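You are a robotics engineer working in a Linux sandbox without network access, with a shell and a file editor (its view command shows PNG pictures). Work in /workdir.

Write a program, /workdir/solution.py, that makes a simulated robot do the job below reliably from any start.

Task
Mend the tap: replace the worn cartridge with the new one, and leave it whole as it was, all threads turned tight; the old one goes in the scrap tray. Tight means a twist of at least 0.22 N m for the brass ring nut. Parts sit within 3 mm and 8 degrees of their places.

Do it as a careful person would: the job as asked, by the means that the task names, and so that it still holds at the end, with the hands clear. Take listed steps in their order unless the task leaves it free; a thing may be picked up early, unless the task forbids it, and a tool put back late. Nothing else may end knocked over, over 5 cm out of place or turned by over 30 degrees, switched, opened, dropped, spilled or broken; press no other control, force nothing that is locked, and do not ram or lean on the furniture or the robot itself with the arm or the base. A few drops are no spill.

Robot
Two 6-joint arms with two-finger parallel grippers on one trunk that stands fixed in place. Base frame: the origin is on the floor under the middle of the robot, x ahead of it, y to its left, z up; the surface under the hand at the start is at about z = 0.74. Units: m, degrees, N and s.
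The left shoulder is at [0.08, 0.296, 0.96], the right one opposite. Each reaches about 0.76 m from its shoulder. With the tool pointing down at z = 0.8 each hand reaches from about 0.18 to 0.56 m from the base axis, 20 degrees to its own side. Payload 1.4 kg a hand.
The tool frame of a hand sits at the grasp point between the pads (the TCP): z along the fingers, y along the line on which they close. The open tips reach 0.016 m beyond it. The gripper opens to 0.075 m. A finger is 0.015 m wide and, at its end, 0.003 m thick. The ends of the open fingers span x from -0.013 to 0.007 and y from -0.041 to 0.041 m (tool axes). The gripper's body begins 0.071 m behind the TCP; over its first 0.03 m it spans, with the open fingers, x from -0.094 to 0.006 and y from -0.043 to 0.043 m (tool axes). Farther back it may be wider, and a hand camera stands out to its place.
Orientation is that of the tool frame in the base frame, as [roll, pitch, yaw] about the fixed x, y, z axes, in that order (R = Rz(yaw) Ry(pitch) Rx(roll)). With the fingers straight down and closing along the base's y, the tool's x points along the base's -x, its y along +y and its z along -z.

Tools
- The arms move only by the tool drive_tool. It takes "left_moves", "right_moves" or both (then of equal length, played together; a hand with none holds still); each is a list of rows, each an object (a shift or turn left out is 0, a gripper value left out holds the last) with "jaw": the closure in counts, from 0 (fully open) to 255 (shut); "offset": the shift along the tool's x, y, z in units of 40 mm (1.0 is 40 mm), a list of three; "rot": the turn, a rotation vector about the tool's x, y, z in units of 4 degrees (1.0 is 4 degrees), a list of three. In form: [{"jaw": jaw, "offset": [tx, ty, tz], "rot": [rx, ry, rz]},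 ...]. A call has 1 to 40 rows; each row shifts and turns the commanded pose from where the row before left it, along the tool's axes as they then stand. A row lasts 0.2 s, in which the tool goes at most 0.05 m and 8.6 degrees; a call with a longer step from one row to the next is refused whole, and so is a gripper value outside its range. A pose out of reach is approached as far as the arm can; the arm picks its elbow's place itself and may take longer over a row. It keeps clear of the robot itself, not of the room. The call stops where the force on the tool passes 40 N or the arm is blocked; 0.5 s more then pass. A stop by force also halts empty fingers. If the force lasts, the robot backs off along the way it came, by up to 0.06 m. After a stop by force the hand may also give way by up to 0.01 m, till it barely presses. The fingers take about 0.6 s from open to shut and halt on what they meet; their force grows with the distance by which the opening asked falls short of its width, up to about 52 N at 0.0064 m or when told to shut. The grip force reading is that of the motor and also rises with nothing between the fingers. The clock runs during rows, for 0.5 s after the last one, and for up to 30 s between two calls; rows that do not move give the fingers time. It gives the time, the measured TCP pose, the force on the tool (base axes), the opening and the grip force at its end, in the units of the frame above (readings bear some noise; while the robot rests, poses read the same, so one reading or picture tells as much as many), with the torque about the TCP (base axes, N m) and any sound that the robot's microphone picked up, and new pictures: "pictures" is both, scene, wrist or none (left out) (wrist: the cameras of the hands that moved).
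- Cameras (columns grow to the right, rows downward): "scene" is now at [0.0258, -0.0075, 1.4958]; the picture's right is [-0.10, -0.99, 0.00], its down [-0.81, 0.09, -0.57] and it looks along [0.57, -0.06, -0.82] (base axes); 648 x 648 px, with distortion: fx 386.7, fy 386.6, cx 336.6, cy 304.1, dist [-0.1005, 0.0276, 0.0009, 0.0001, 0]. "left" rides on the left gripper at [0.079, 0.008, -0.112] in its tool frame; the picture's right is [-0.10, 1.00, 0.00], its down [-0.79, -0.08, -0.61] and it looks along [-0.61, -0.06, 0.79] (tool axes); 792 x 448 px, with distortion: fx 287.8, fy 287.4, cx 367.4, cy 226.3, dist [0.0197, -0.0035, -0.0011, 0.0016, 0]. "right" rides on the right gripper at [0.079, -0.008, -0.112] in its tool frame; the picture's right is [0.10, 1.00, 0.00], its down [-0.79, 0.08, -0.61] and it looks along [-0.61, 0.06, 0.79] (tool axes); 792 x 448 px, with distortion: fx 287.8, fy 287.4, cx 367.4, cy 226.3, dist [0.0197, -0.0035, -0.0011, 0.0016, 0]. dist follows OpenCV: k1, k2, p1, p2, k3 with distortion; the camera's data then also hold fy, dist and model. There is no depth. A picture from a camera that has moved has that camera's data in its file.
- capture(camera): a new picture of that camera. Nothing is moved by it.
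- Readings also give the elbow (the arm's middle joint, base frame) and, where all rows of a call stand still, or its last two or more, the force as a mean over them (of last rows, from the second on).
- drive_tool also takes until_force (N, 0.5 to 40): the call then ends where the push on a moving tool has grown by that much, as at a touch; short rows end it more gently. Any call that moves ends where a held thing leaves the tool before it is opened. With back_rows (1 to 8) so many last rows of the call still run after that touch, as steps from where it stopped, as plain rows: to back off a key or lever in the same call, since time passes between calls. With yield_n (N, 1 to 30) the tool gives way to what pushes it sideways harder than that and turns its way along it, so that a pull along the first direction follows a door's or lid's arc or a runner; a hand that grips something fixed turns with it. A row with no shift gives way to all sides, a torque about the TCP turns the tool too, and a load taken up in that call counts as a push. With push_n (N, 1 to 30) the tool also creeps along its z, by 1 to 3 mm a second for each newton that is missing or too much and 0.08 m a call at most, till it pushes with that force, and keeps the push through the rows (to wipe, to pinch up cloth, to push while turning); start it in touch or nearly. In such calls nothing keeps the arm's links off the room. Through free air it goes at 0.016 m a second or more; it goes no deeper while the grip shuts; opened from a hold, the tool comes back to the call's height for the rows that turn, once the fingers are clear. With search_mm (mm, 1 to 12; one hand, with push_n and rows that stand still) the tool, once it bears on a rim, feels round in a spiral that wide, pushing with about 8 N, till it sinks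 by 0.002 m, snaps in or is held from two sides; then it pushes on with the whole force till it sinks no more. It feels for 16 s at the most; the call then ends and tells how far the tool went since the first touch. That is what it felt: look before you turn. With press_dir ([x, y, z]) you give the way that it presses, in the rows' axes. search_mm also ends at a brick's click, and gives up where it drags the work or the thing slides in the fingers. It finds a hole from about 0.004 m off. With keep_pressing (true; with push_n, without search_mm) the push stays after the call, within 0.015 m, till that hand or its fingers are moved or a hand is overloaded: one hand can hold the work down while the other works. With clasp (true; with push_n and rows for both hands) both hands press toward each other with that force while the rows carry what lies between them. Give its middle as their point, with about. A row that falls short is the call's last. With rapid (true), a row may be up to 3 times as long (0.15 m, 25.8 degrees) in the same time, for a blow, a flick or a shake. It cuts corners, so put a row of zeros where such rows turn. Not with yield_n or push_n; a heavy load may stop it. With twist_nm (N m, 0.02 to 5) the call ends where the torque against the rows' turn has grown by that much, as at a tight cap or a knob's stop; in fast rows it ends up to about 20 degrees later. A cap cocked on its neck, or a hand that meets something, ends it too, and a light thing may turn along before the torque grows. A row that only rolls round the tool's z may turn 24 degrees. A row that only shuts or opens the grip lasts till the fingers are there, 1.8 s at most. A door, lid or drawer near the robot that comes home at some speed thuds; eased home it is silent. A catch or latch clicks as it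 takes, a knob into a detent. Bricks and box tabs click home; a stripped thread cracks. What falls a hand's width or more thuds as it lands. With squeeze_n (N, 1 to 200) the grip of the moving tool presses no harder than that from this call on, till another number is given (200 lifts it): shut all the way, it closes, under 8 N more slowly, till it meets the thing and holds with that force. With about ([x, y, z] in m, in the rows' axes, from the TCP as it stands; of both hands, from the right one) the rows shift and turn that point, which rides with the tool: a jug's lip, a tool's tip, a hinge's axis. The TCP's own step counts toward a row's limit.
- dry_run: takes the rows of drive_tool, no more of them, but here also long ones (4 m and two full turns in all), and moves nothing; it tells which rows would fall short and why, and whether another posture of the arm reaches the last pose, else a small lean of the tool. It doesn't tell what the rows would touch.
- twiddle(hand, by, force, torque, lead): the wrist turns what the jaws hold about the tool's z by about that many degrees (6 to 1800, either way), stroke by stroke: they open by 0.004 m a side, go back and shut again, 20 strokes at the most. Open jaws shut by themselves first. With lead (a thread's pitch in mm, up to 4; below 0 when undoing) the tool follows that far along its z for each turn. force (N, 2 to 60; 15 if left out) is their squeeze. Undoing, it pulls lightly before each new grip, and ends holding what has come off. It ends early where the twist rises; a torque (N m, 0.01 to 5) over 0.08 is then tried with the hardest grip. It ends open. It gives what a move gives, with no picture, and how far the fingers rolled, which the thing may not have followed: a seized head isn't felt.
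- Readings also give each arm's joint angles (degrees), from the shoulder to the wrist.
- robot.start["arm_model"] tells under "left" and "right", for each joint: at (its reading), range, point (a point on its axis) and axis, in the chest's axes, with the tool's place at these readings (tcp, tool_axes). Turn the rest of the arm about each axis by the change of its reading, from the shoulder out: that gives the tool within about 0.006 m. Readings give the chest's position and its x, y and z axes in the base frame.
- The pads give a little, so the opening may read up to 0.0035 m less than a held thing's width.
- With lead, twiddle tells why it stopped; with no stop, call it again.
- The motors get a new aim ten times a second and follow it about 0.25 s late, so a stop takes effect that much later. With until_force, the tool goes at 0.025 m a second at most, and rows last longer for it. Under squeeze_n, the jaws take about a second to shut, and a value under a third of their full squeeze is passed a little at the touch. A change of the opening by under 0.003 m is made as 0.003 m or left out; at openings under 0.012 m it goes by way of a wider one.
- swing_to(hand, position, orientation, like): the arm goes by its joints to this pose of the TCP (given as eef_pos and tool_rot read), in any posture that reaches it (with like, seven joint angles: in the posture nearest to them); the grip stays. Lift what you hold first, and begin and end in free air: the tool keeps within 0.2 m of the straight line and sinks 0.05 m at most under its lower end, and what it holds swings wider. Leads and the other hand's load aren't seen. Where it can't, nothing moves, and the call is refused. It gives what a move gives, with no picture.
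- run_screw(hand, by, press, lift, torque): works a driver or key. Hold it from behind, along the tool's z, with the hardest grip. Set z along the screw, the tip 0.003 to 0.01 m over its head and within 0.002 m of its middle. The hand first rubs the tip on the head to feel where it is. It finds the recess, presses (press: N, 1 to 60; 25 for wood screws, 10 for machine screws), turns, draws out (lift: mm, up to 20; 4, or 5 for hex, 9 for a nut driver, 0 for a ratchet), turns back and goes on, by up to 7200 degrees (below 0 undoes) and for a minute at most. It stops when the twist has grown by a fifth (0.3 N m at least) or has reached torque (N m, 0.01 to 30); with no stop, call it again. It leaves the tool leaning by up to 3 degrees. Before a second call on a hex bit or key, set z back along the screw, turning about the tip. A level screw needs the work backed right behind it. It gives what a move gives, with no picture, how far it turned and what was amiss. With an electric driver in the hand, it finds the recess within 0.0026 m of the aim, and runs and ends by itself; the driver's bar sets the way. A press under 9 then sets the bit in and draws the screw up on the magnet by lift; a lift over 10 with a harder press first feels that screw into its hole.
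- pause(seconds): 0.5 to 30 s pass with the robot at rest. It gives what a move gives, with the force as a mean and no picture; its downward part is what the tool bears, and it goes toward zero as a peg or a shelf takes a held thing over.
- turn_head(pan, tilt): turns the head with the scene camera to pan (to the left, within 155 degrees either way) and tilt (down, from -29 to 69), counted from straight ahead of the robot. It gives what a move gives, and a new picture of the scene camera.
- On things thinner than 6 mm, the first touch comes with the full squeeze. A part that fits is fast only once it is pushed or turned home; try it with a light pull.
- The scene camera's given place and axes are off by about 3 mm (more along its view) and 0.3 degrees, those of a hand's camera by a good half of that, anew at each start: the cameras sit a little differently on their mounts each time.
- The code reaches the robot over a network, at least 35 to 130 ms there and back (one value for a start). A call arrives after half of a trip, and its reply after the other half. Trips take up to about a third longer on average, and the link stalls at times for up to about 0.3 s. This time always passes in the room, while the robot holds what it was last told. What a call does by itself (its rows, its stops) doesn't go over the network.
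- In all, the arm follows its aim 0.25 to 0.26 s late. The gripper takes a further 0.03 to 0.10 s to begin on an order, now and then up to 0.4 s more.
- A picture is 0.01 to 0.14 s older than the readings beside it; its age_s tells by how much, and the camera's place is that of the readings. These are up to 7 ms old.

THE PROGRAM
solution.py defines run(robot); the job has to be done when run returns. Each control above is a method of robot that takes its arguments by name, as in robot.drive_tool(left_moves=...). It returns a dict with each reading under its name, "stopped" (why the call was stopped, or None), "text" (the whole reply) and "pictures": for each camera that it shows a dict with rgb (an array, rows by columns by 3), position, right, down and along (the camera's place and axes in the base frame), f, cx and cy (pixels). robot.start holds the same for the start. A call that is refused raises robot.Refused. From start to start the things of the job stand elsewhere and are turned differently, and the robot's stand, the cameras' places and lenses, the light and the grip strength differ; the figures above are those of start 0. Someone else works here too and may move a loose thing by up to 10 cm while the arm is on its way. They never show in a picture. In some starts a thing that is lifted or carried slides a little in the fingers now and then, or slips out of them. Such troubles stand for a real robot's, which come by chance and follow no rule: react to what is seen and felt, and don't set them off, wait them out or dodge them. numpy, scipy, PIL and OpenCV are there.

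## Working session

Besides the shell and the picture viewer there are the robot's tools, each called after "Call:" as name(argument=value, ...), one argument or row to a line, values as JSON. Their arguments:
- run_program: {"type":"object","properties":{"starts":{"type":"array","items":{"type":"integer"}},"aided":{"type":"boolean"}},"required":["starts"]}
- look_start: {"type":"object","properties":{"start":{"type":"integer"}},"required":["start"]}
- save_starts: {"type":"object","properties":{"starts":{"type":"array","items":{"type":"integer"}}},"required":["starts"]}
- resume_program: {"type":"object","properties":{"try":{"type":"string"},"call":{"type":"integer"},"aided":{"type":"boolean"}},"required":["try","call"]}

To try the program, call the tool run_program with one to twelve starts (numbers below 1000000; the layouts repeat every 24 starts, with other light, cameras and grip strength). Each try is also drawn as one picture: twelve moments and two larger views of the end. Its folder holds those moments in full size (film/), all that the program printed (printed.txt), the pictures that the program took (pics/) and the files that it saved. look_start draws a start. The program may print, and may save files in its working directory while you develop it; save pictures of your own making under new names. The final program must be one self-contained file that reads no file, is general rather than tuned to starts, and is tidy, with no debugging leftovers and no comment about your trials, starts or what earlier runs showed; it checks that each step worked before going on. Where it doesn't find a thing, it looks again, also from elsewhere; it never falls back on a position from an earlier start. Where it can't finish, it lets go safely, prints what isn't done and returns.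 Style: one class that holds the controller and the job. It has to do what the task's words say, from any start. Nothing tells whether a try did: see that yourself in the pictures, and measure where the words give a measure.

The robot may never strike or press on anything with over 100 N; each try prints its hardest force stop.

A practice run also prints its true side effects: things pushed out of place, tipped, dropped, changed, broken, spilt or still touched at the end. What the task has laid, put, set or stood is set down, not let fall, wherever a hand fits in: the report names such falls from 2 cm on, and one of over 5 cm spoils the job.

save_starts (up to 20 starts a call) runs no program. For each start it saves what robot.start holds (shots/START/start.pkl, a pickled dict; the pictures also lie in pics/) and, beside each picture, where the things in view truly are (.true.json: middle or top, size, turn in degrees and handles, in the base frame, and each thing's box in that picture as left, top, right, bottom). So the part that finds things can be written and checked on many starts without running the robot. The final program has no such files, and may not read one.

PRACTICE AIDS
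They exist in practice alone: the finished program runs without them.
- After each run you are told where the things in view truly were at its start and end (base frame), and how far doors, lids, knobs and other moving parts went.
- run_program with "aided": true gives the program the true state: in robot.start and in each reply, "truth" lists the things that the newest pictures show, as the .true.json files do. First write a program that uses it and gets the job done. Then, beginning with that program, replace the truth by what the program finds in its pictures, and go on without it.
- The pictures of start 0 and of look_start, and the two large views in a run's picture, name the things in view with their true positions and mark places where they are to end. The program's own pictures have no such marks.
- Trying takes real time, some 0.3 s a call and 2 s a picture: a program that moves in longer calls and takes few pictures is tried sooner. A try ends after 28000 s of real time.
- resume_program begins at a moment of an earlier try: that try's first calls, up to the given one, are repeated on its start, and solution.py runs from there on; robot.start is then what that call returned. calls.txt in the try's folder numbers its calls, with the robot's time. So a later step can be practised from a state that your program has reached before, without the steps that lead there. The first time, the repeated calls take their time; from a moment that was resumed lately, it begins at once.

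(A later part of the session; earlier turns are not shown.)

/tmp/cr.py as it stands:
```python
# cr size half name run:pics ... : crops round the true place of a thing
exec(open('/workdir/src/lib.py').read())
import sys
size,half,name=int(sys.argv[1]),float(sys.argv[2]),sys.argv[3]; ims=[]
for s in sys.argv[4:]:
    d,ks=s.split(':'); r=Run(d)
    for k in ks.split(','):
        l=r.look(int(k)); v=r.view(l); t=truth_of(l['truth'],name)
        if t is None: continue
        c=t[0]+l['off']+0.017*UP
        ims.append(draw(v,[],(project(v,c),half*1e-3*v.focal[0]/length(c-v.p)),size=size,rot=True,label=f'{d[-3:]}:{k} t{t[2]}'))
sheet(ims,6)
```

Call:
resume_program(
  try="060_start120",
  call=54,
  aided=true,
)

```text
start 120: the program ran to its end; ended at 357 s after 184 calls; force stops 43, the hardest at 65 N; side effects: none; picture: runs/061_start120/film.png
truly, at the start (base frame, m): new cartridge middle [0.59, 0.044, 0.773], turned 65.0 degrees; chrome dome middle [0.49, 0.2, 0.832], turned -90.0 degrees; tap lever middle [0.49, 0.168, 0.871], turned -90.0 degrees; scrap tray top [0.5, -0.272, 0.744], turned -105.0 degrees; scrap tray middle [0.5, -0.272, 0.755], turned -105.0 degrees; 60 mm tile wedge middle [0.305, -0.41, 0.746], turned -99.0 degrees
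truly, at the end (base frame, m): new cartridge middle [0.59, 0.044, 0.773], turned 65.0 degrees; brass ring nut middle [0.49, 0.2, 0.83], turned -90.0 degrees; chrome dome middle [0.322, 0.064, 0.766], turned -20.0 degrees; tap lever middle [0.441, 0.378, 0.757], turned 10.0 degrees; worn cartridge middle [0.489, 0.2, 0.838], turned -90.0 degrees; scrap tray top [0.5, -0.272, 0.744], turned -105.0 degrees; 60 mm tile wedge middle [0.305, -0.41, 0.746], turned -99.0 degrees
#119 Setback while recovering: the dome is nowhere to be seen
#139 Setback while recovering: the left arm was stopped on its way
#141 Setback while recovering: the left arm was stopped on its way
#143 Setback while recovering: the left arm was stopped on its way
#145 Setback while recovering: the left arm was stopped on its way
#147 Setback while recovering: the dome slipped out of the fingers
#185 Setback while recovering: the left arm was stopped on its way
#187 Setback while recovering: the left arm was stopped on its way
#189 Setback while recovering: the left arm was stopped on its way
#191 Setback while recovering: the left arm was stopped on its way
#192 Setback while fitting the dome: the left arm was stopped on its way
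#194 Setback while fitting the dome: the left arm was stopped on its way
#196 Setback while fitting the dome: the left arm was stopped on its way
#198 Setback while fitting the dome: the dome slipped out of the fingers
#218 Setback while fitting the dome: the left arm was stopped on its way
#220 Setback while fitting the dome: the left arm was stopped on its way
#222 Setback while fitting the dome: the left arm was stopped on its way
#224 Setback while fitting the dome: the left arm was stopped on its way
#226 Setback while fitting the dome: the left arm was stopped on its way
#228 Setback while fitting the dome: the left arm was stopped on its way
#230 Setback while letting go: the left arm was stopped on its way
#232 Setback while letting go: the left arm was stopped on its way
#234 Setback while letting go: the dome slipped out of the fingers
#238 Not done: fitting the dome
```

```bash
cd /workdir; src/lg 061_start120 | grep -v "sight_tap\|rise(" | cut -c1-165 | head -70
```

```text
> recover() #54 t0
  > retrieve(dome) #57 t77.7
    > find(left,dome) #57 t77.7
      sight_thing(dome,0.13,left) pic 1 False [..]
      travel(left) #59 t79.0 l p[-173.4 -122.8 173.5] h-40 tl0.4,0.2 w57.6 F[2.8 -1.2 -0.3] Tz-0.04
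      sight_thing(dome,0.22,left) pic 2 True [..] [-26.3 -9.7 18.] 1 LYING1 ERR [89.7 230.3 18.] yaw 0.0 tilt 0.0/180
    > stand_up(dome) #60 t79.0
      > pick(left,dome) #60 t79.0
        travel(left,0.075) #61 t82.9 l p[-31.1 -7.2 114.9] h0 tl44.9,0.3 w74.8 F[0.4 0. 1.2] Tz-0.04
        > find(left,dome) #61 t82.9
          sight_thing(dome,0.13,left) pic 3 False [..]
          travel(left) #63 t86.1 l p[-60.4 -10.5 184.3] h-10 tl4.5,-0.0 w74.8 F[-5.9 1.4 -1.4] Tz0.03
          sight_thing(dome,0.22,left) pic 4 True [..] [-117.5 -239.6 0.] 2 LYING1 ERR [-1.5 0.4 0.] yaw 0.0 tilt 0.0/180
        travel(left,0.075) #65 t89.2 l p[-124.6 -243.6 96.6] h-0 tl44.7,-0.1 w74.8 F[0.2 -1.1 1.7] Tz-0.07
        > find(left,dome) #65 t89.2
          sight_thing(dome,0.13,left) pic 5 True [..] [-122.2 -240.8 0.] -0 LYING1 ERR [-6.2 -0.8 0.] yaw 0.0 tilt 0.0/180
        settle(left,0.0025) True #67 t90.6 l p[-126.9 -240. 56.2] h0 tl45.0,-0.0 w74.8 F[-0.8 0.2 2.8] Tz-0.08
        sight_thing(dome,0,left) pic 6 True [(36, 0.77)] [-124.2 -241.1 0.] 1 LYING1 ERR [-8.2 -1.1 0.] yaw 0.0 tilt 0.0/180
        settle(left,0.0015) True #70 t92.7 l p[-129.5 -240.1 21.] h-0 tl45.0,0.2 w74.8 F[-1.7 5.5 2.5] Tz0.00
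        sight_thing(dome,0,left) pic 7 False [(13, 0.33)]
        settle(left) True #72 t93.6 l p[-129. -241.3 22.9] h-0 tl44.9,0.3 w74.8 F[-1.6 2.5 -0.1] Tz0.04
        grasp(left,dome) #73 t95.3 l p[-128.7 -241.3 23.2] h-0 tl45.0,0.3 w52.6 F[-0.2 2.3 1.4] Tz-0.06
        sight_held(left) pic 8 False [(7, 0.19), (8, 0.22)] hold [13.2 0. 19.5] x [0.9 0.3 -0. 0.4 0.3 -0.4] ERR [-6.8 -2.9 2.4] yaw 0.0 tilt 0.1/180
       carry zmax 94 room 34
      travel(left) #76 t102.0 l p[-170. -146.7 75.3] h-110 tl-36.9,0.6 w52.6 F[-1.9 4.1 1.1] Tz0.02
      sight_held(left) pic 9 False [(10, 0.26), (11, 0.29)] hold [13.2 0. 19.5] x [0. 0.2 -0. -0.2 -0.3 0.5] ERR [2.5 13.3 38.1] yaw 0.0 tilt 82.0/97
      is_bare(left) True #77 t102.0 l p[-170.2 -146.6 74.8] h-110 tl-37.1,0.6 w52.6 F[-1.9 4.1 1.1] Tz0.02
      settle(left,0.002) True #78 t103.2 l p[-172.8 -146.4 42.3] h-110 tl-36.8,-0.1 w52.6 F[0.5 0.4 1.7] Tz0.03
      > regrip(left) #78 t103.2
         follow #79 t104.0 l p[-172.9 -146.3 39.4] h-110 tl-36.8,-0.2 w52.6 F[0.5 0.3 0.9] Tz0.02
         follow #80 t104.8 l p[-172.9 -145.5 38.] h-110 tl-37.3,-0.5 w52.6 F[-2.1 3.7 2.7] Tz-0.02
         follow #81 t105.7 l p[-173. -145.7 37.8] h-110 tl-37.4,-0.5 w52.6 F[-2. 4.5 3.9] Tz-0.05
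         follow #82 t106.5 l p[-172.6 -145.5 38.2] h-110 tl-37.5,-0.2 w52.6 F[0.7 -2.8 2.5] Tz0.05
         follow #83 t107.3 l p[-172.8 -145.6 37.6] h-110 tl-37.4,-0.2 w52.6 F[-0.5 -3.6 4.4] Tz0.05
        sink(left) False #83 t107.3 l p[-172.8 -145.6 37.6] h-110 tl-37.4,-0.2 w52.6 F[-0.5 -3.6 4.4] Tz0.05
        settle(left,0.002) True #87 t114.1 l p[-167.6 -135.3 39.5] h-110 tl44.9,0.2 w62.7 F[2.8 -0.7 0.] Tz0.01
       follow #90 t117.3 l p[-169.2 -135.7 38.3] h-110 tl45.3,-0.1 w52.1 F[-2.7 3.4 7.2] Tz-0.04
       follow #91 t120.8 l p[-174.2 -146.2 43.1] h-110 tl-24.7,0.3 w52.4 F[-1.9 3.4 1.7] Tz-0.05
       follow #92 t121.6 l p[-173.1 -143.9 41.7] h-110 tl-25.3,-0.4 w52.6 F[-2.9 2.5 2.4] Tz0.03
       follow #93 t122.4 l p[-172.1 -142.4 40.8] h-110 tl-25.9,-0.4 w52.4 F[-4. 2.9 3.3] Tz0.02
       follow #94 t123.2 l p[-171.7 -143.3 40.4] h-110 tl-25.5,-0.3 w52.4 F[0.7 -3.4 5.1] Tz0.05
       follow #95 t124.1 l p[-171.8 -143.1 40.1] h-110 tl-25.6,-0.3 w52.4 F[-0.7 -1. 4.7] Tz0.00
       follow #96 t124.9 l p[-171.6 -143.3 39.8] h-110 tl-25.5,-0.2 w52.4 F[-0.2 -1.1 6.6] Tz0.01
      sink(left) False #96 t124.9 l p[-171.6 -143.3 39.8] h-110 tl-25.5,-0.2 w52.4 F[-0.2 -1.1 6.6] Tz0.01
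      release(left,lost) #98 t126.8 l p[-172.7 -141.2 40.5] h-110 tl-25.9,-0.6 w75.0 F[0.2 0.4 0.8] Tz0.01
      > find(left,dome) #100 t129.8
        sight_thing(dome,0.13,left) pic 10 False [..]
        travel(left) #102 t132.9 l p[-186.6 -133.5 173.3] h-50 tl0.3,-0.4 w75.0 F[1.9 -3. 0.6] Tz-0.03
        sight_thing(dome,0.22,left) pic 11 False [..]
        travel(left) #104 t136.2 l p[-183.2 -151.9 171.2] h20 tl0.6,-0.1 w75.0 F[-0.5 -0.6 0.1] Tz-0.07
        sight_thing(dome,0.22,left) pic 12 False [..]
        travel(left) #106 t141.4 l p[-173.4 -121.8 171.9] h-110 tl0.6,-0.2 w75.0 F[1.9 -2.4 0.1] Tz0.06
        sight_thing(dome,0.22,left) pic 13 False [..]
        travel(left) #108 t147.7 l p[-170.5 -158.1 170.2] h60 tl0.5,-0.5 w75.0 F[1.7 -1.8 0.3] Tz-0.02
        sight_thing(dome,0.22,left) pic 14 False [..]
        travel(left) #110 t155.0 l p[-159.8 -126.4 171.2] h-150 tl0.5,0.1 w75.0 F[2.8 -2.6 1.] Tz0.05
        sight_thing(dome,0.22,left) pic 15 False [..]
        travel(left) #112 t163.5 l p[-450.1 361.5 266.7] h96 tl8.9,1.0 w75.0 F[0.4 4.9 2.7] Tz-0.01
        strays(dome) [array([0.3, 0.1, 0.7])] #113 t164.6 l p[-450.1 361.5 266.7] h96 tl8.9,1.0 w75.0 F[0.4 4.9 2.7] Tz-0.01
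        strays(dome) [array([0.3, 0.1, 0.7])] #114 t166.2 l p[-450.1 361.5 266.7] h96 tl8.9,1.0 w75.0 F[0.4 4.9 2.7] Tz-0.01
        strays(dome) [array([0.3, 0.1, 0.7])] #115 t168.1 l p[-450.1 361.5 266.7] h96 tl8.9,1.0 w75.0 F[0.4 4.9 2.7] Tz-0.01
        strays(dome) [] #116 t170.5 l p[-450.1 361.5 266.7] h96 tl8.9,1.0 w75.0 F[0.4 4.9 2.7] Tz-0.01
        strays(dome) [array([0.3, 0.1, 0.7])] #117 t173.3 l p[-450.1 361.5 266.7] h96 tl8.9,1.0 w75.0 F[0.4 4.9 2.7] Tz-0.01
        strays(dome) [array([0.3, 0.1, 0.7])] #118 t175.2 l p[-450.1 361.5 266.7] h96 tl8.9,1.0 w75.0 F[0.4 4.9 2.7] Tz-0.01
        strays(dome) [array([0.3, 0.1, 0.7])] #119 t176.7 l p[-450.1 361.5 266.7] h96 tl8.9,1.0 w75.0 F[0.4 4.9 2.7] Tz-0.01
PRINT Setback while recovering: the dome is nowhere to be seen
> recover() #119 t176.7
  > retrieve(dome) #121 t178.4
    > find(left,dome) #121 t178.4
      sight_thing(dome,0.13,left) pic 23 False [(0, 0.0), (0, 0.0)]
```

```bash
cd /workdir; python3 /tmp/cr.py 190 50 dome 061_start120:10,11,12,13,14,15; src/lg 061_start120 | grep "sight_thing.*True" | cut -c1-150 | sed -n 5,14p
```

```text
      sight_thing(dome,0.22,left) pic 24 True [..] [-27.5 -10. 18.] 4 LYING1 ERR [140.5 126. 23.] yaw 0.0 tilt 0.0/90
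          sight_thing(dome,0.22,left) pic 26 True [..] [-15.7 3.5 18.] 0 LYING1 ERR [152.3 139.5 23.] yaw 0.0 tilt 0.0/90
      sight_thing(dome,0.22,left) pic 37 True [..] [-27.1 -9.7 18.] 2 LYING1 ERR [140.9 126.3 23.] yaw 0.0 tilt 0.0/90
          sight_thing(dome,0.22,left) pic 39 True [..] [-15.7 3.7 18.] 0 LYING1 ERR [152.3 139.7 23.] yaw 0.0 tilt 0.0/90
      sight_thing(dome,0.22,left) pic 44 True [..] [-17.3 3.5 18.] 0 LYING1 ERR [150.7 139.5 23.] yaw 0.0 tilt 0.0/90
          sight_thing(dome,0.22,left) pic 46 True [..] [-14.9 2.7 18.] 1 LYING1 ERR [153.1 138.7 23.] yaw 0.0 tilt 0.0/90
```

View /tmp/m.png

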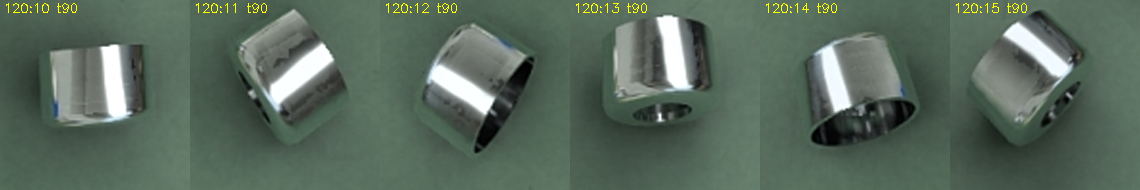

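```bash
cd /workdir; ls; wc -l src/*.py; cat src/mk.sh; diff -rq src /tmp/src_060
```

```text
__pycache__
dev
pics
runs
shots
solution.py
src
start0
   119 src/a_geom.py
   180 src/b_shapes.py
   238 src/c_vision.py
   307 src/d_control.py
   269 src/e_look.py
   695 src/f_job.py
    60 src/lib.py
   156 src/z_dbg.py
  2024 total
#!/bin/bash
# mk.sh [final | statefile step layout]
cd /workdir/src
if [ "$1" = final ]; then cat [a-f]_*.py > ../solution.py
else cat [a-f]_*.py z_dbg.py > ../solution.py
  [ -n "$1" ] && sed -i "s#^RESUME=None#RESUME=('/workdir/runs/$1',$2,$3)#" ../solution.py
fi
python3 -m py_compile ../solution.py
[ -n "$DROP" ] && sed -i "s#^DROP=0#DROP=$DROP#; s#^DROP_PARTS=''#DROP_PARTS='$PARTS'#" ../solution.py
[ -n "$STEPS" ] && sed -i "s#^STEPS=99#STEPS=$STEPS#" ../solution.py
[ -n "$ORDER" ] && sed -i "s#^ORDER=\[\]#ORDER=[$ORDER]#" ../solution.py
true
Files src/b_shapes.py and /tmp/src_060/b_shapes.py differ
Files src/c_vision.py and /tmp/src_060/c_vision.py differ
Files src/d_control.py and /tmp/src_060/d_control.py differ
Files src/e_look.py and /tmp/src_060/e_look.py differ
Files src/f_job.py and /tmp/src_060/f_job.py differ
Files src/z_dbg.py and /tmp/src_060/z_dbg.py differ
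```

```bash
cd /workdir; cat src/a_geom.py src/b_shapes.py
```

```text
"""Mend a mixer tap: strip it, scrap the worn cartridge, fit the new one and rebuild it.

Lengths are metres and angles degrees, in the robot's base frame, unless a name says otherwise.
A pose is a position and a rotation matrix. A part's own frame sits in the middle of its foot,
with z up and x along its lever arm or key; the tap's frame has x along the spout.
"""
from types import SimpleNamespace as Record

import cv2
import numpy as np
from scipy import ndimage
from scipy.spatial.transform import Rotation

X, Y, Z = 0, 1, 2
UP = np.array([0.0, 0.0, 1.0])
MM = 1e-3
TABLE = 0.74


# ---------------------------------------------------------------- geometry

def spin(axis, degrees):
    """Rotation matrices about a coordinate axis."""
    angle = np.radians(degrees)
    i, j = (axis + 1) % 3, (axis + 2) % 3
    R = np.zeros(np.shape(angle) + (3, 3))
    R[..., axis, axis] = 1
    R[..., i, i] = R[..., j, j] = np.cos(angle)
    R[..., j, i] = np.sin(angle)
    R[..., i, j] = -np.sin(angle)
    return R


def apply(R, v):
    return (R @ np.asarray(v, float)[..., None])[..., 0]


def to_vector(R):
    return np.degrees(Rotation.from_matrix(R).as_rotvec())


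def to_matrix(vector):
    return Rotation.from_rotvec(np.radians(vector)).as_matrix()


def length(v):
    return np.linalg.norm(v, axis=-1)


def unit(v):
    return v / np.maximum(length(v), 1e-12)[..., None]


def wrap(degrees):
    return (degrees + 180) % 360 - 180


def bearing(v):
    return np.degrees(np.arctan2(v[..., Y], v[..., X]))


def pointing(heading, tilt=0.0):
    """Tool axes with the camera behind the heading and the fingers tilted forward along it."""
    return spin(Z, heading) @ spin(Y, 180 - np.asarray(tilt, float))


def tilt_of(R):
    return -np.degrees(np.arcsin(R[..., Z, X]))


def nudged(p, R, x):
    """A pose shifted by x[:3] and turned about its own origin by the rotation vector x[3:]."""
    return p + x[:3], to_matrix(x[3:]) @ R


def difference(p, R, p0, R0):
    return np.r_[p - p0, to_vector(R @ R0.T)]


# ---------------------------------------------------------------- the arms
# Joints: swing, shoulder, elbow bend, wrist pitch, wrist side, roll; alike for both arms.

LINKS = np.array([0.264, 0.2522, 0.074])
SHOULDER_OFFSET = 0.02
TCP_FROM_WRIST = np.array([0.044, 0.0, 0.1663])
JOINT_LOW = np.array([-140.0, -85.0, 20.0, -70.0, -84.0, -116.0])
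JOINT_HIGH = np.array([140.0, 114.0, 150.0, 97.0, 84.0, 116.0])
FRICTION = np.array([0.48, 0.85, 0.3, 0.38, 0.45, 0.4])     # how far a joint trails its aim
BACKLASH = np.array([0.18, 0, 0, 0, 0, 0])                  # how far a link trails its motor
STIFFNESS = np.array([75.0, 80.0, 80.0, 10.0, 10.0, 10.0])  # N m per radian


def forward(base, q):
    pitch = np.radians(np.cumsum(q[..., 1:4], axis=-1))
    out, up = SHOULDER_OFFSET + np.sin(pitch) @ LINKS, np.cos(pitch) @ LINKS
    swing = spin(Z, q[..., 0])
    R = swing @ spin(Y, q[..., 1:4].sum(-1)) @ spin(X, q[..., 4]) @ spin(Z, q[..., 5])
    return base + apply(swing, np.stack([out, 0 * out, up], -1)) + apply(R, TCP_FROM_WRIST), R


def inverse(base, p, R):
    """Joints for tool poses, elbow up; the elbow comes out straight where a pose is too far."""
    wrist = p - apply(R, TCP_FROM_WRIST) - base
    swing = bearing(wrist)
    M = spin(Z, -swing) @ R
    pitch = np.arctan2(M[..., 0, 2], M[..., 2, 2]) % (2 * np.pi)
    side = -np.arcsin(np.clip(M[..., 1, 2], -1, 1))
    roll = np.arctan2(M[..., 1, 0], M[..., 1, 1])
    upper, fore, last = LINKS
    out = length(wrist[..., :2]) - SHOULDER_OFFSET - last * np.sin(pitch)
    up = wrist[..., Z] - last * np.cos(pitch)
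    elbow = np.arccos(np.clip((out ** 2 + up ** 2 - upper ** 2 - fore ** 2) / (2 * upper * fore), -1, 1))
    shoulder = np.arctan2(out, up) - np.arctan2(fore * np.sin(elbow), upper + fore * np.cos(elbow))
    return np.degrees(np.stack([np.radians(swing), shoulder, elbow, pitch - shoulder - elbow, side, roll], -1))


def slack(q):
    """Degrees left to the nearest joint limit."""
    return np.minimum(q - JOINT_LOW, JOINT_HIGH - q).min(-1)


# ---------------------------------------------------------------- the things (written in mm)
# A shape is a list of convex solids. The outline of a solid is looked for between its own tone
# and the one around it; it is hidden by other solids of the same layer or a higher one.
# Chrome sides mirror the table, so of chrome parts only the grey top is modelled.

def drum(radius, *heights):
    angles = np.radians(np.arange(0, 360, 7.5))
    return np.array([(radius * np.cos(a), radius * np.sin(a), z) for z in heights for a in angles])


def block(xs, ys, zs):
    return np.array([(x, y, z) for x in xs for y in ys for z in zs], float)


def solid(points, tone=None, around=None, layer=0, skirt=0, faces=None):
    return Record(points=points * MM, tone=tone, around=around or f"not {tone}", layer=layer,
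                  skirt=skirt * MM, faces=faces)


def thing(name, shape, radius, waist, bulk, period=0, keyed=False, sign=None, askew=90, **sizes):
    """A thing's model. waist: the height of its middle as it shows; period: the turn after which
    it looks the same (0 if round); bulk: rounded boxes (x, y, half length, half width, radius, top);
    keyed: whether it shows a key on its side; sign: a test of whether it is the right way up.
    Parts also have: seat, the height of their foot on the tap; engaged, that to which they slide on
    freely; rim, that at which they stall if offered off-centre; clear, that at which they are free of
    the tap; grip, the height of the pads over their foot; width, between the fingers; askew, how far
    the hand may be turned from their x; and, for pressing on them with the fingertips, crown, the
    height of their top, and hole, the opening that straddles its middle.
    The tap and the tray have a floor, the height at which other things stand on or in them.
    """
    return Record(name=name, shape=shape, radius=radius * MM, waist=waist * MM, bulk=np.array(bulk) * MM,
                  period=period, keyed=keyed, sign=sign, askew=askew, lying=None, stances=[{}],
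                  p=None, yaw=0.0, where="table", once_lost=False, **{k: v * MM for k, v in sizes.items()})


def tumbled(shape, middle, R, height):
    """A shape turned about the point so high on its axis, which comes to lie at the given height."""
    return [solid((body.points / MM - middle * UP) @ R.T + height * UP, body.tone, layer=body.layer) for body in shape]


def stance(shape, waist, bulk, grip, width, askew, turn, least_tilt, moves, regrip=False):
    """A way in which a part may lie after a fall, with the remedy for it: the hand takes it with its heading
    turned from the part's x, and with the least tilt or more; then, over a free spot, the pads go through
    the moves (how far ahead of the spot, how high, the change of tilt, and the lean to the right).
    With regrip, the part is laid down after the first move, and taken anew after the second.
    """
    remedy = Record(turn=turn, least_tilt=least_tilt, moves=moves, regrip=regrip)
    return dict(shape=shape, waist=waist * MM, bulk=np.array(bulk) * MM, grip=grip * MM, width=width * MM,
                askew=askew, period=0 if turn is None else 360, keyed=False, lying=remedy)


def upside_down(cup, shape):
    """The stance of a cup on its lid, which takes two quarter turns to put right."""
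    moves = [(0, 36, -82, 0), (0, 26, 0, 0), (0, 35, -70, 0)]
    return stance(shape, cup.waist / MM, cup.bulk / MM, 16, cup.width / MM, 90, None, 45, moves, regrip=True)


def with_stances(part, *others):
    part.stances = [{key: getattr(part, key) for key in others[0]}, *others]
    return part


def covers(item, points):
    """Whether places lie over the tap's plate, or in the tray."""
    return (abs((points - item.p) @ spin(Z, item.yaw))[..., :2] < item.bulk[0, 2:4]).all(-1)


def boxes(item):
    """The corners of the rounded boxes that a thing fills, in its own frame."""
    ring = drum(1, 0)[3::6]
    return [np.concatenate([(x, y, z) + np.sign(ring) * (half_length, half_width, 0) + radius * ring for z in (0, top)])
            for x, y, half_length, half_width, radius, top in item.bulk]


def tap_model():
    plate = solid(block((-74.7, 74.7), (-64.7, 64.7), (18,)), "plate", "table", skirt=18)
    bolt = np.r_[drum(8, 18, 19.5), drum(5.4, 24)]
    corners = block((-60, 60), (-50, 50), (0,))
    bolts = [solid(bolt + corner, "grey", "plate", layer=1) for corner in corners]
    body = solid(drum(28, 18, 85), layer=2)
    bulk = [(0, 0, 75, 65, 0, 18), (0, 0, 0, 0, 27, 85), *((x, y, 0, 0, 8, 24) for x, y, _ in corners)]
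    return thing("tap", [plate, *bolts, body], 70, 18, bulk, period=180, floor=18)


def tray_model():
    shape = [solid(np.r_[block((-63, 63), (-48, 48), (0,)), block((-65, 65), (-50, 50), (30,))], "red")]
    return thing("scrap tray", shape, 57, 15, [(0, 0, 65, 50, 0, 30)], period=180, floor=4)


def lever_model():
    handle = solid(np.r_[block((6,), (-7.5, 7.5), (18,)), block((85,), (-7.5, 7.5), (31,))], "grey")
    bulk = [(0, 0, 0, 0, 21, 26), (45, 0, 34, 0, 8, 33)]
    lever = thing("lever", [solid(drum(20.3, 20), "grey"), handle], 20, 20, bulk, period=360, sign=shows_dot, askew=40,
                  seat=114, engaged=119, rim=129, clear=139, grip=12, width=41, crown=26, hole=8)

    # From upside down, the handle is turned under; its tip stays on the table while the hub swivels in the pads.
    swivel = [(87 * np.sin(angle) - 86, 4 + 87 * np.cos(angle), tilt, 0)
              for angle, tilt in zip(np.radians(np.linspace(22, 78, 8)), np.linspace(-103, -60, 8))]
    shape = tumbled([solid(drum(20.3, 0), "grey", layer=1), handle], 12, spin(Y, -6) @ spin(X, 180), 12.7)
    stances = [stance(shape, 25, [(0, 0, 0, 0, 21, 27), (45, 0, 34, 0, 8, 12)], grip=14.5, width=41, askew=40,
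                      turn=0, least_tilt=40, moves=swivel)]
    for side in (1, -1):
        hub = drum(20.5, 0, 20)
        edge = np.r_[block((20,), (7.5 * side,), (17, 22.5)), block((85,), (7.5 * side,), (27.5, 33))]
        shape = tumbled([solid(hub[hub[:, Y] * side > 16], "grey", layer=1), solid(edge, "grey")],
                        12, spin(Y, 9) @ spin(X, 90 * side), 20.5)
        stances.append(stance(shape, 38, [(0, 0, 21, 13, 0, 41), (45, 0, 34, 12, 8, 30)], grip=31, width=25, askew=6,
                              turn=0, least_tilt=-15, moves=[(0, 38, 0, -50 * side)]))
    return with_stances(lever, *stances)


def dome_model():
    hole = solid(drum(13.5, 34.2), "not grey", "grey", layer=1)
    dome = thing("dome", [solid(drum(26, 30), "grey"), hole], 26, 31, [(0, 0, 0, 0, 27, 34)], sign=shows_lid,
                 seat=75, engaged=83, rim=103, clear=139, grip=12, width=52.5, crown=34, hole=31)
    dome.cocked = [solid(np.r_[drum(26.3, 0, 29), drum(22, 34)], "grey"), hole]
    return with_stances(dome, upside_down(dome, [solid(drum(26, 33), "grey")]))


def nut_model():
    shape = [solid(np.r_[drum(23.1, 0.5, 24.5), drum(21, 27)], "brass")]
    nut = thing("ring nut", shape, 24, 15, [(0, 0, 0, 0, 24, 27)], sign=shows_lid,
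                seat=76, engaged=86, rim=98, clear=139, grip=12, width=46)
    return with_stances(nut, upside_down(nut, shape))


def cartridge_model(name, colour, keyed):
    shape = [solid(drum(17.5, 0, 32.6), colour), solid(drum(12, 32.6, 46), colour)]
    if keyed:
        shape += [solid(block((-4.5, 4.5), (-4.5, 4.5), (46, 66)), "grey", layer=1),
                  solid(block((17.2, 19.5), (-4, 4), (10, 31.5)), f"not {colour}", colour, layer=1, faces=(1, 0, 0))]
    cartridge = thing(name, shape, 19, 22, [(0, 0, 0, 0, 19, 46), (0, 0, 0, 0, 7, 66)], 360 * keyed, keyed,
                      seat=65, engaged=73, rim=85, clear=93, grip=32.5, width=34, crown=46, hole=15)
    lying = stance(tumbled(shape[:3], 22, spin(Y, 90), 17), 17, [(11, 0, 33, 17, 0, 34)], grip=15, width=34, askew=6,
                   turn=180, least_tilt=45, moves=[(0, 37, -70, 0)])
    return with_stances(cartridge, lying)


SPOUT = np.array([(28, 0, 50), (150, 0, 80), (168, 0, 74), (172, 0, 56)]) * MM      # along its axis
SPOUT_RADIUS = 11 * MM
KEY_SLOT = -90                                              # bearing of the key's slot from the spout
THREAD_PITCH = 1.5 * MM
THREAD_LENGTH = 1080                                        # degrees from the nut's seat till it is free
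OVER_TAP = 168 * MM                                         # height at which the empty hand clears the tap
OPEN = 75 * MM
PAD = np.array([1.5, 0, 8]) * MM                            # the middle of the pads, in the tool frame
FINGERTIPS = np.array([1.5, 0, 16]) * MM


def grip_place(part, foot, R):
    """Where the TCP is when the pads hold a part that stands at a place."""
    return foot + part.grip * UP - R @ PAD


def hand_solids(opening):
    """The fingers' ends and roots and the gripper's body, as points in the tool frame."""
    half = opening / 2 / MM
    sections = [block((front, back), (half, half + thick), (z,)) for z, front, back, thick in (
        (16, -3, 6, 3.5), (0, -15, 8, 7), (-17, -30, 10, 11), (-28, -47, 10, 15), (-36, -62, 10, 19),
        (-42, -78, 10, 23), (-47, -94, 10, 26), (-71, -94, 10, 26))]
    fingers = [np.concatenate(piece) * [1, side, 1] for piece in (sections[:4], sections[3:]) for side in (1, -1)]
    return [points * MM for points in (*fingers, block((-94, -40, 12), (-48, 0, 48), (-67, -97)))]


def tubes(chain, radius):
    """Hulls round the stretches between these points."""
    ball = np.r_[drum(1, -0.45, 0.45), drum(0.5, -1, 1)] * radius
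    return [np.r_[a + ball, b + ball] for a, b in zip(chain, chain[1:])]


def arm_solids(base, q):
    """Generous hulls round an arm's upper arm, forearm and hand."""
    pitch = np.radians(np.cumsum(q[1:3]))
    links = np.c_[np.sin(pitch), [0, 0], np.cos(pitch)] * LINKS[:2, None] @ spin(Z, q[0]).T
    return tubes([base - 0.05 * UP, *(base + np.cumsum(links, axis=0)), forward(base, q)[0]], 0.07)


WRIST = np.r_[block((45, 100), (-25, 25), (-100,)), block((-100, 10), (-50, 50), (-200,))] * MM
```

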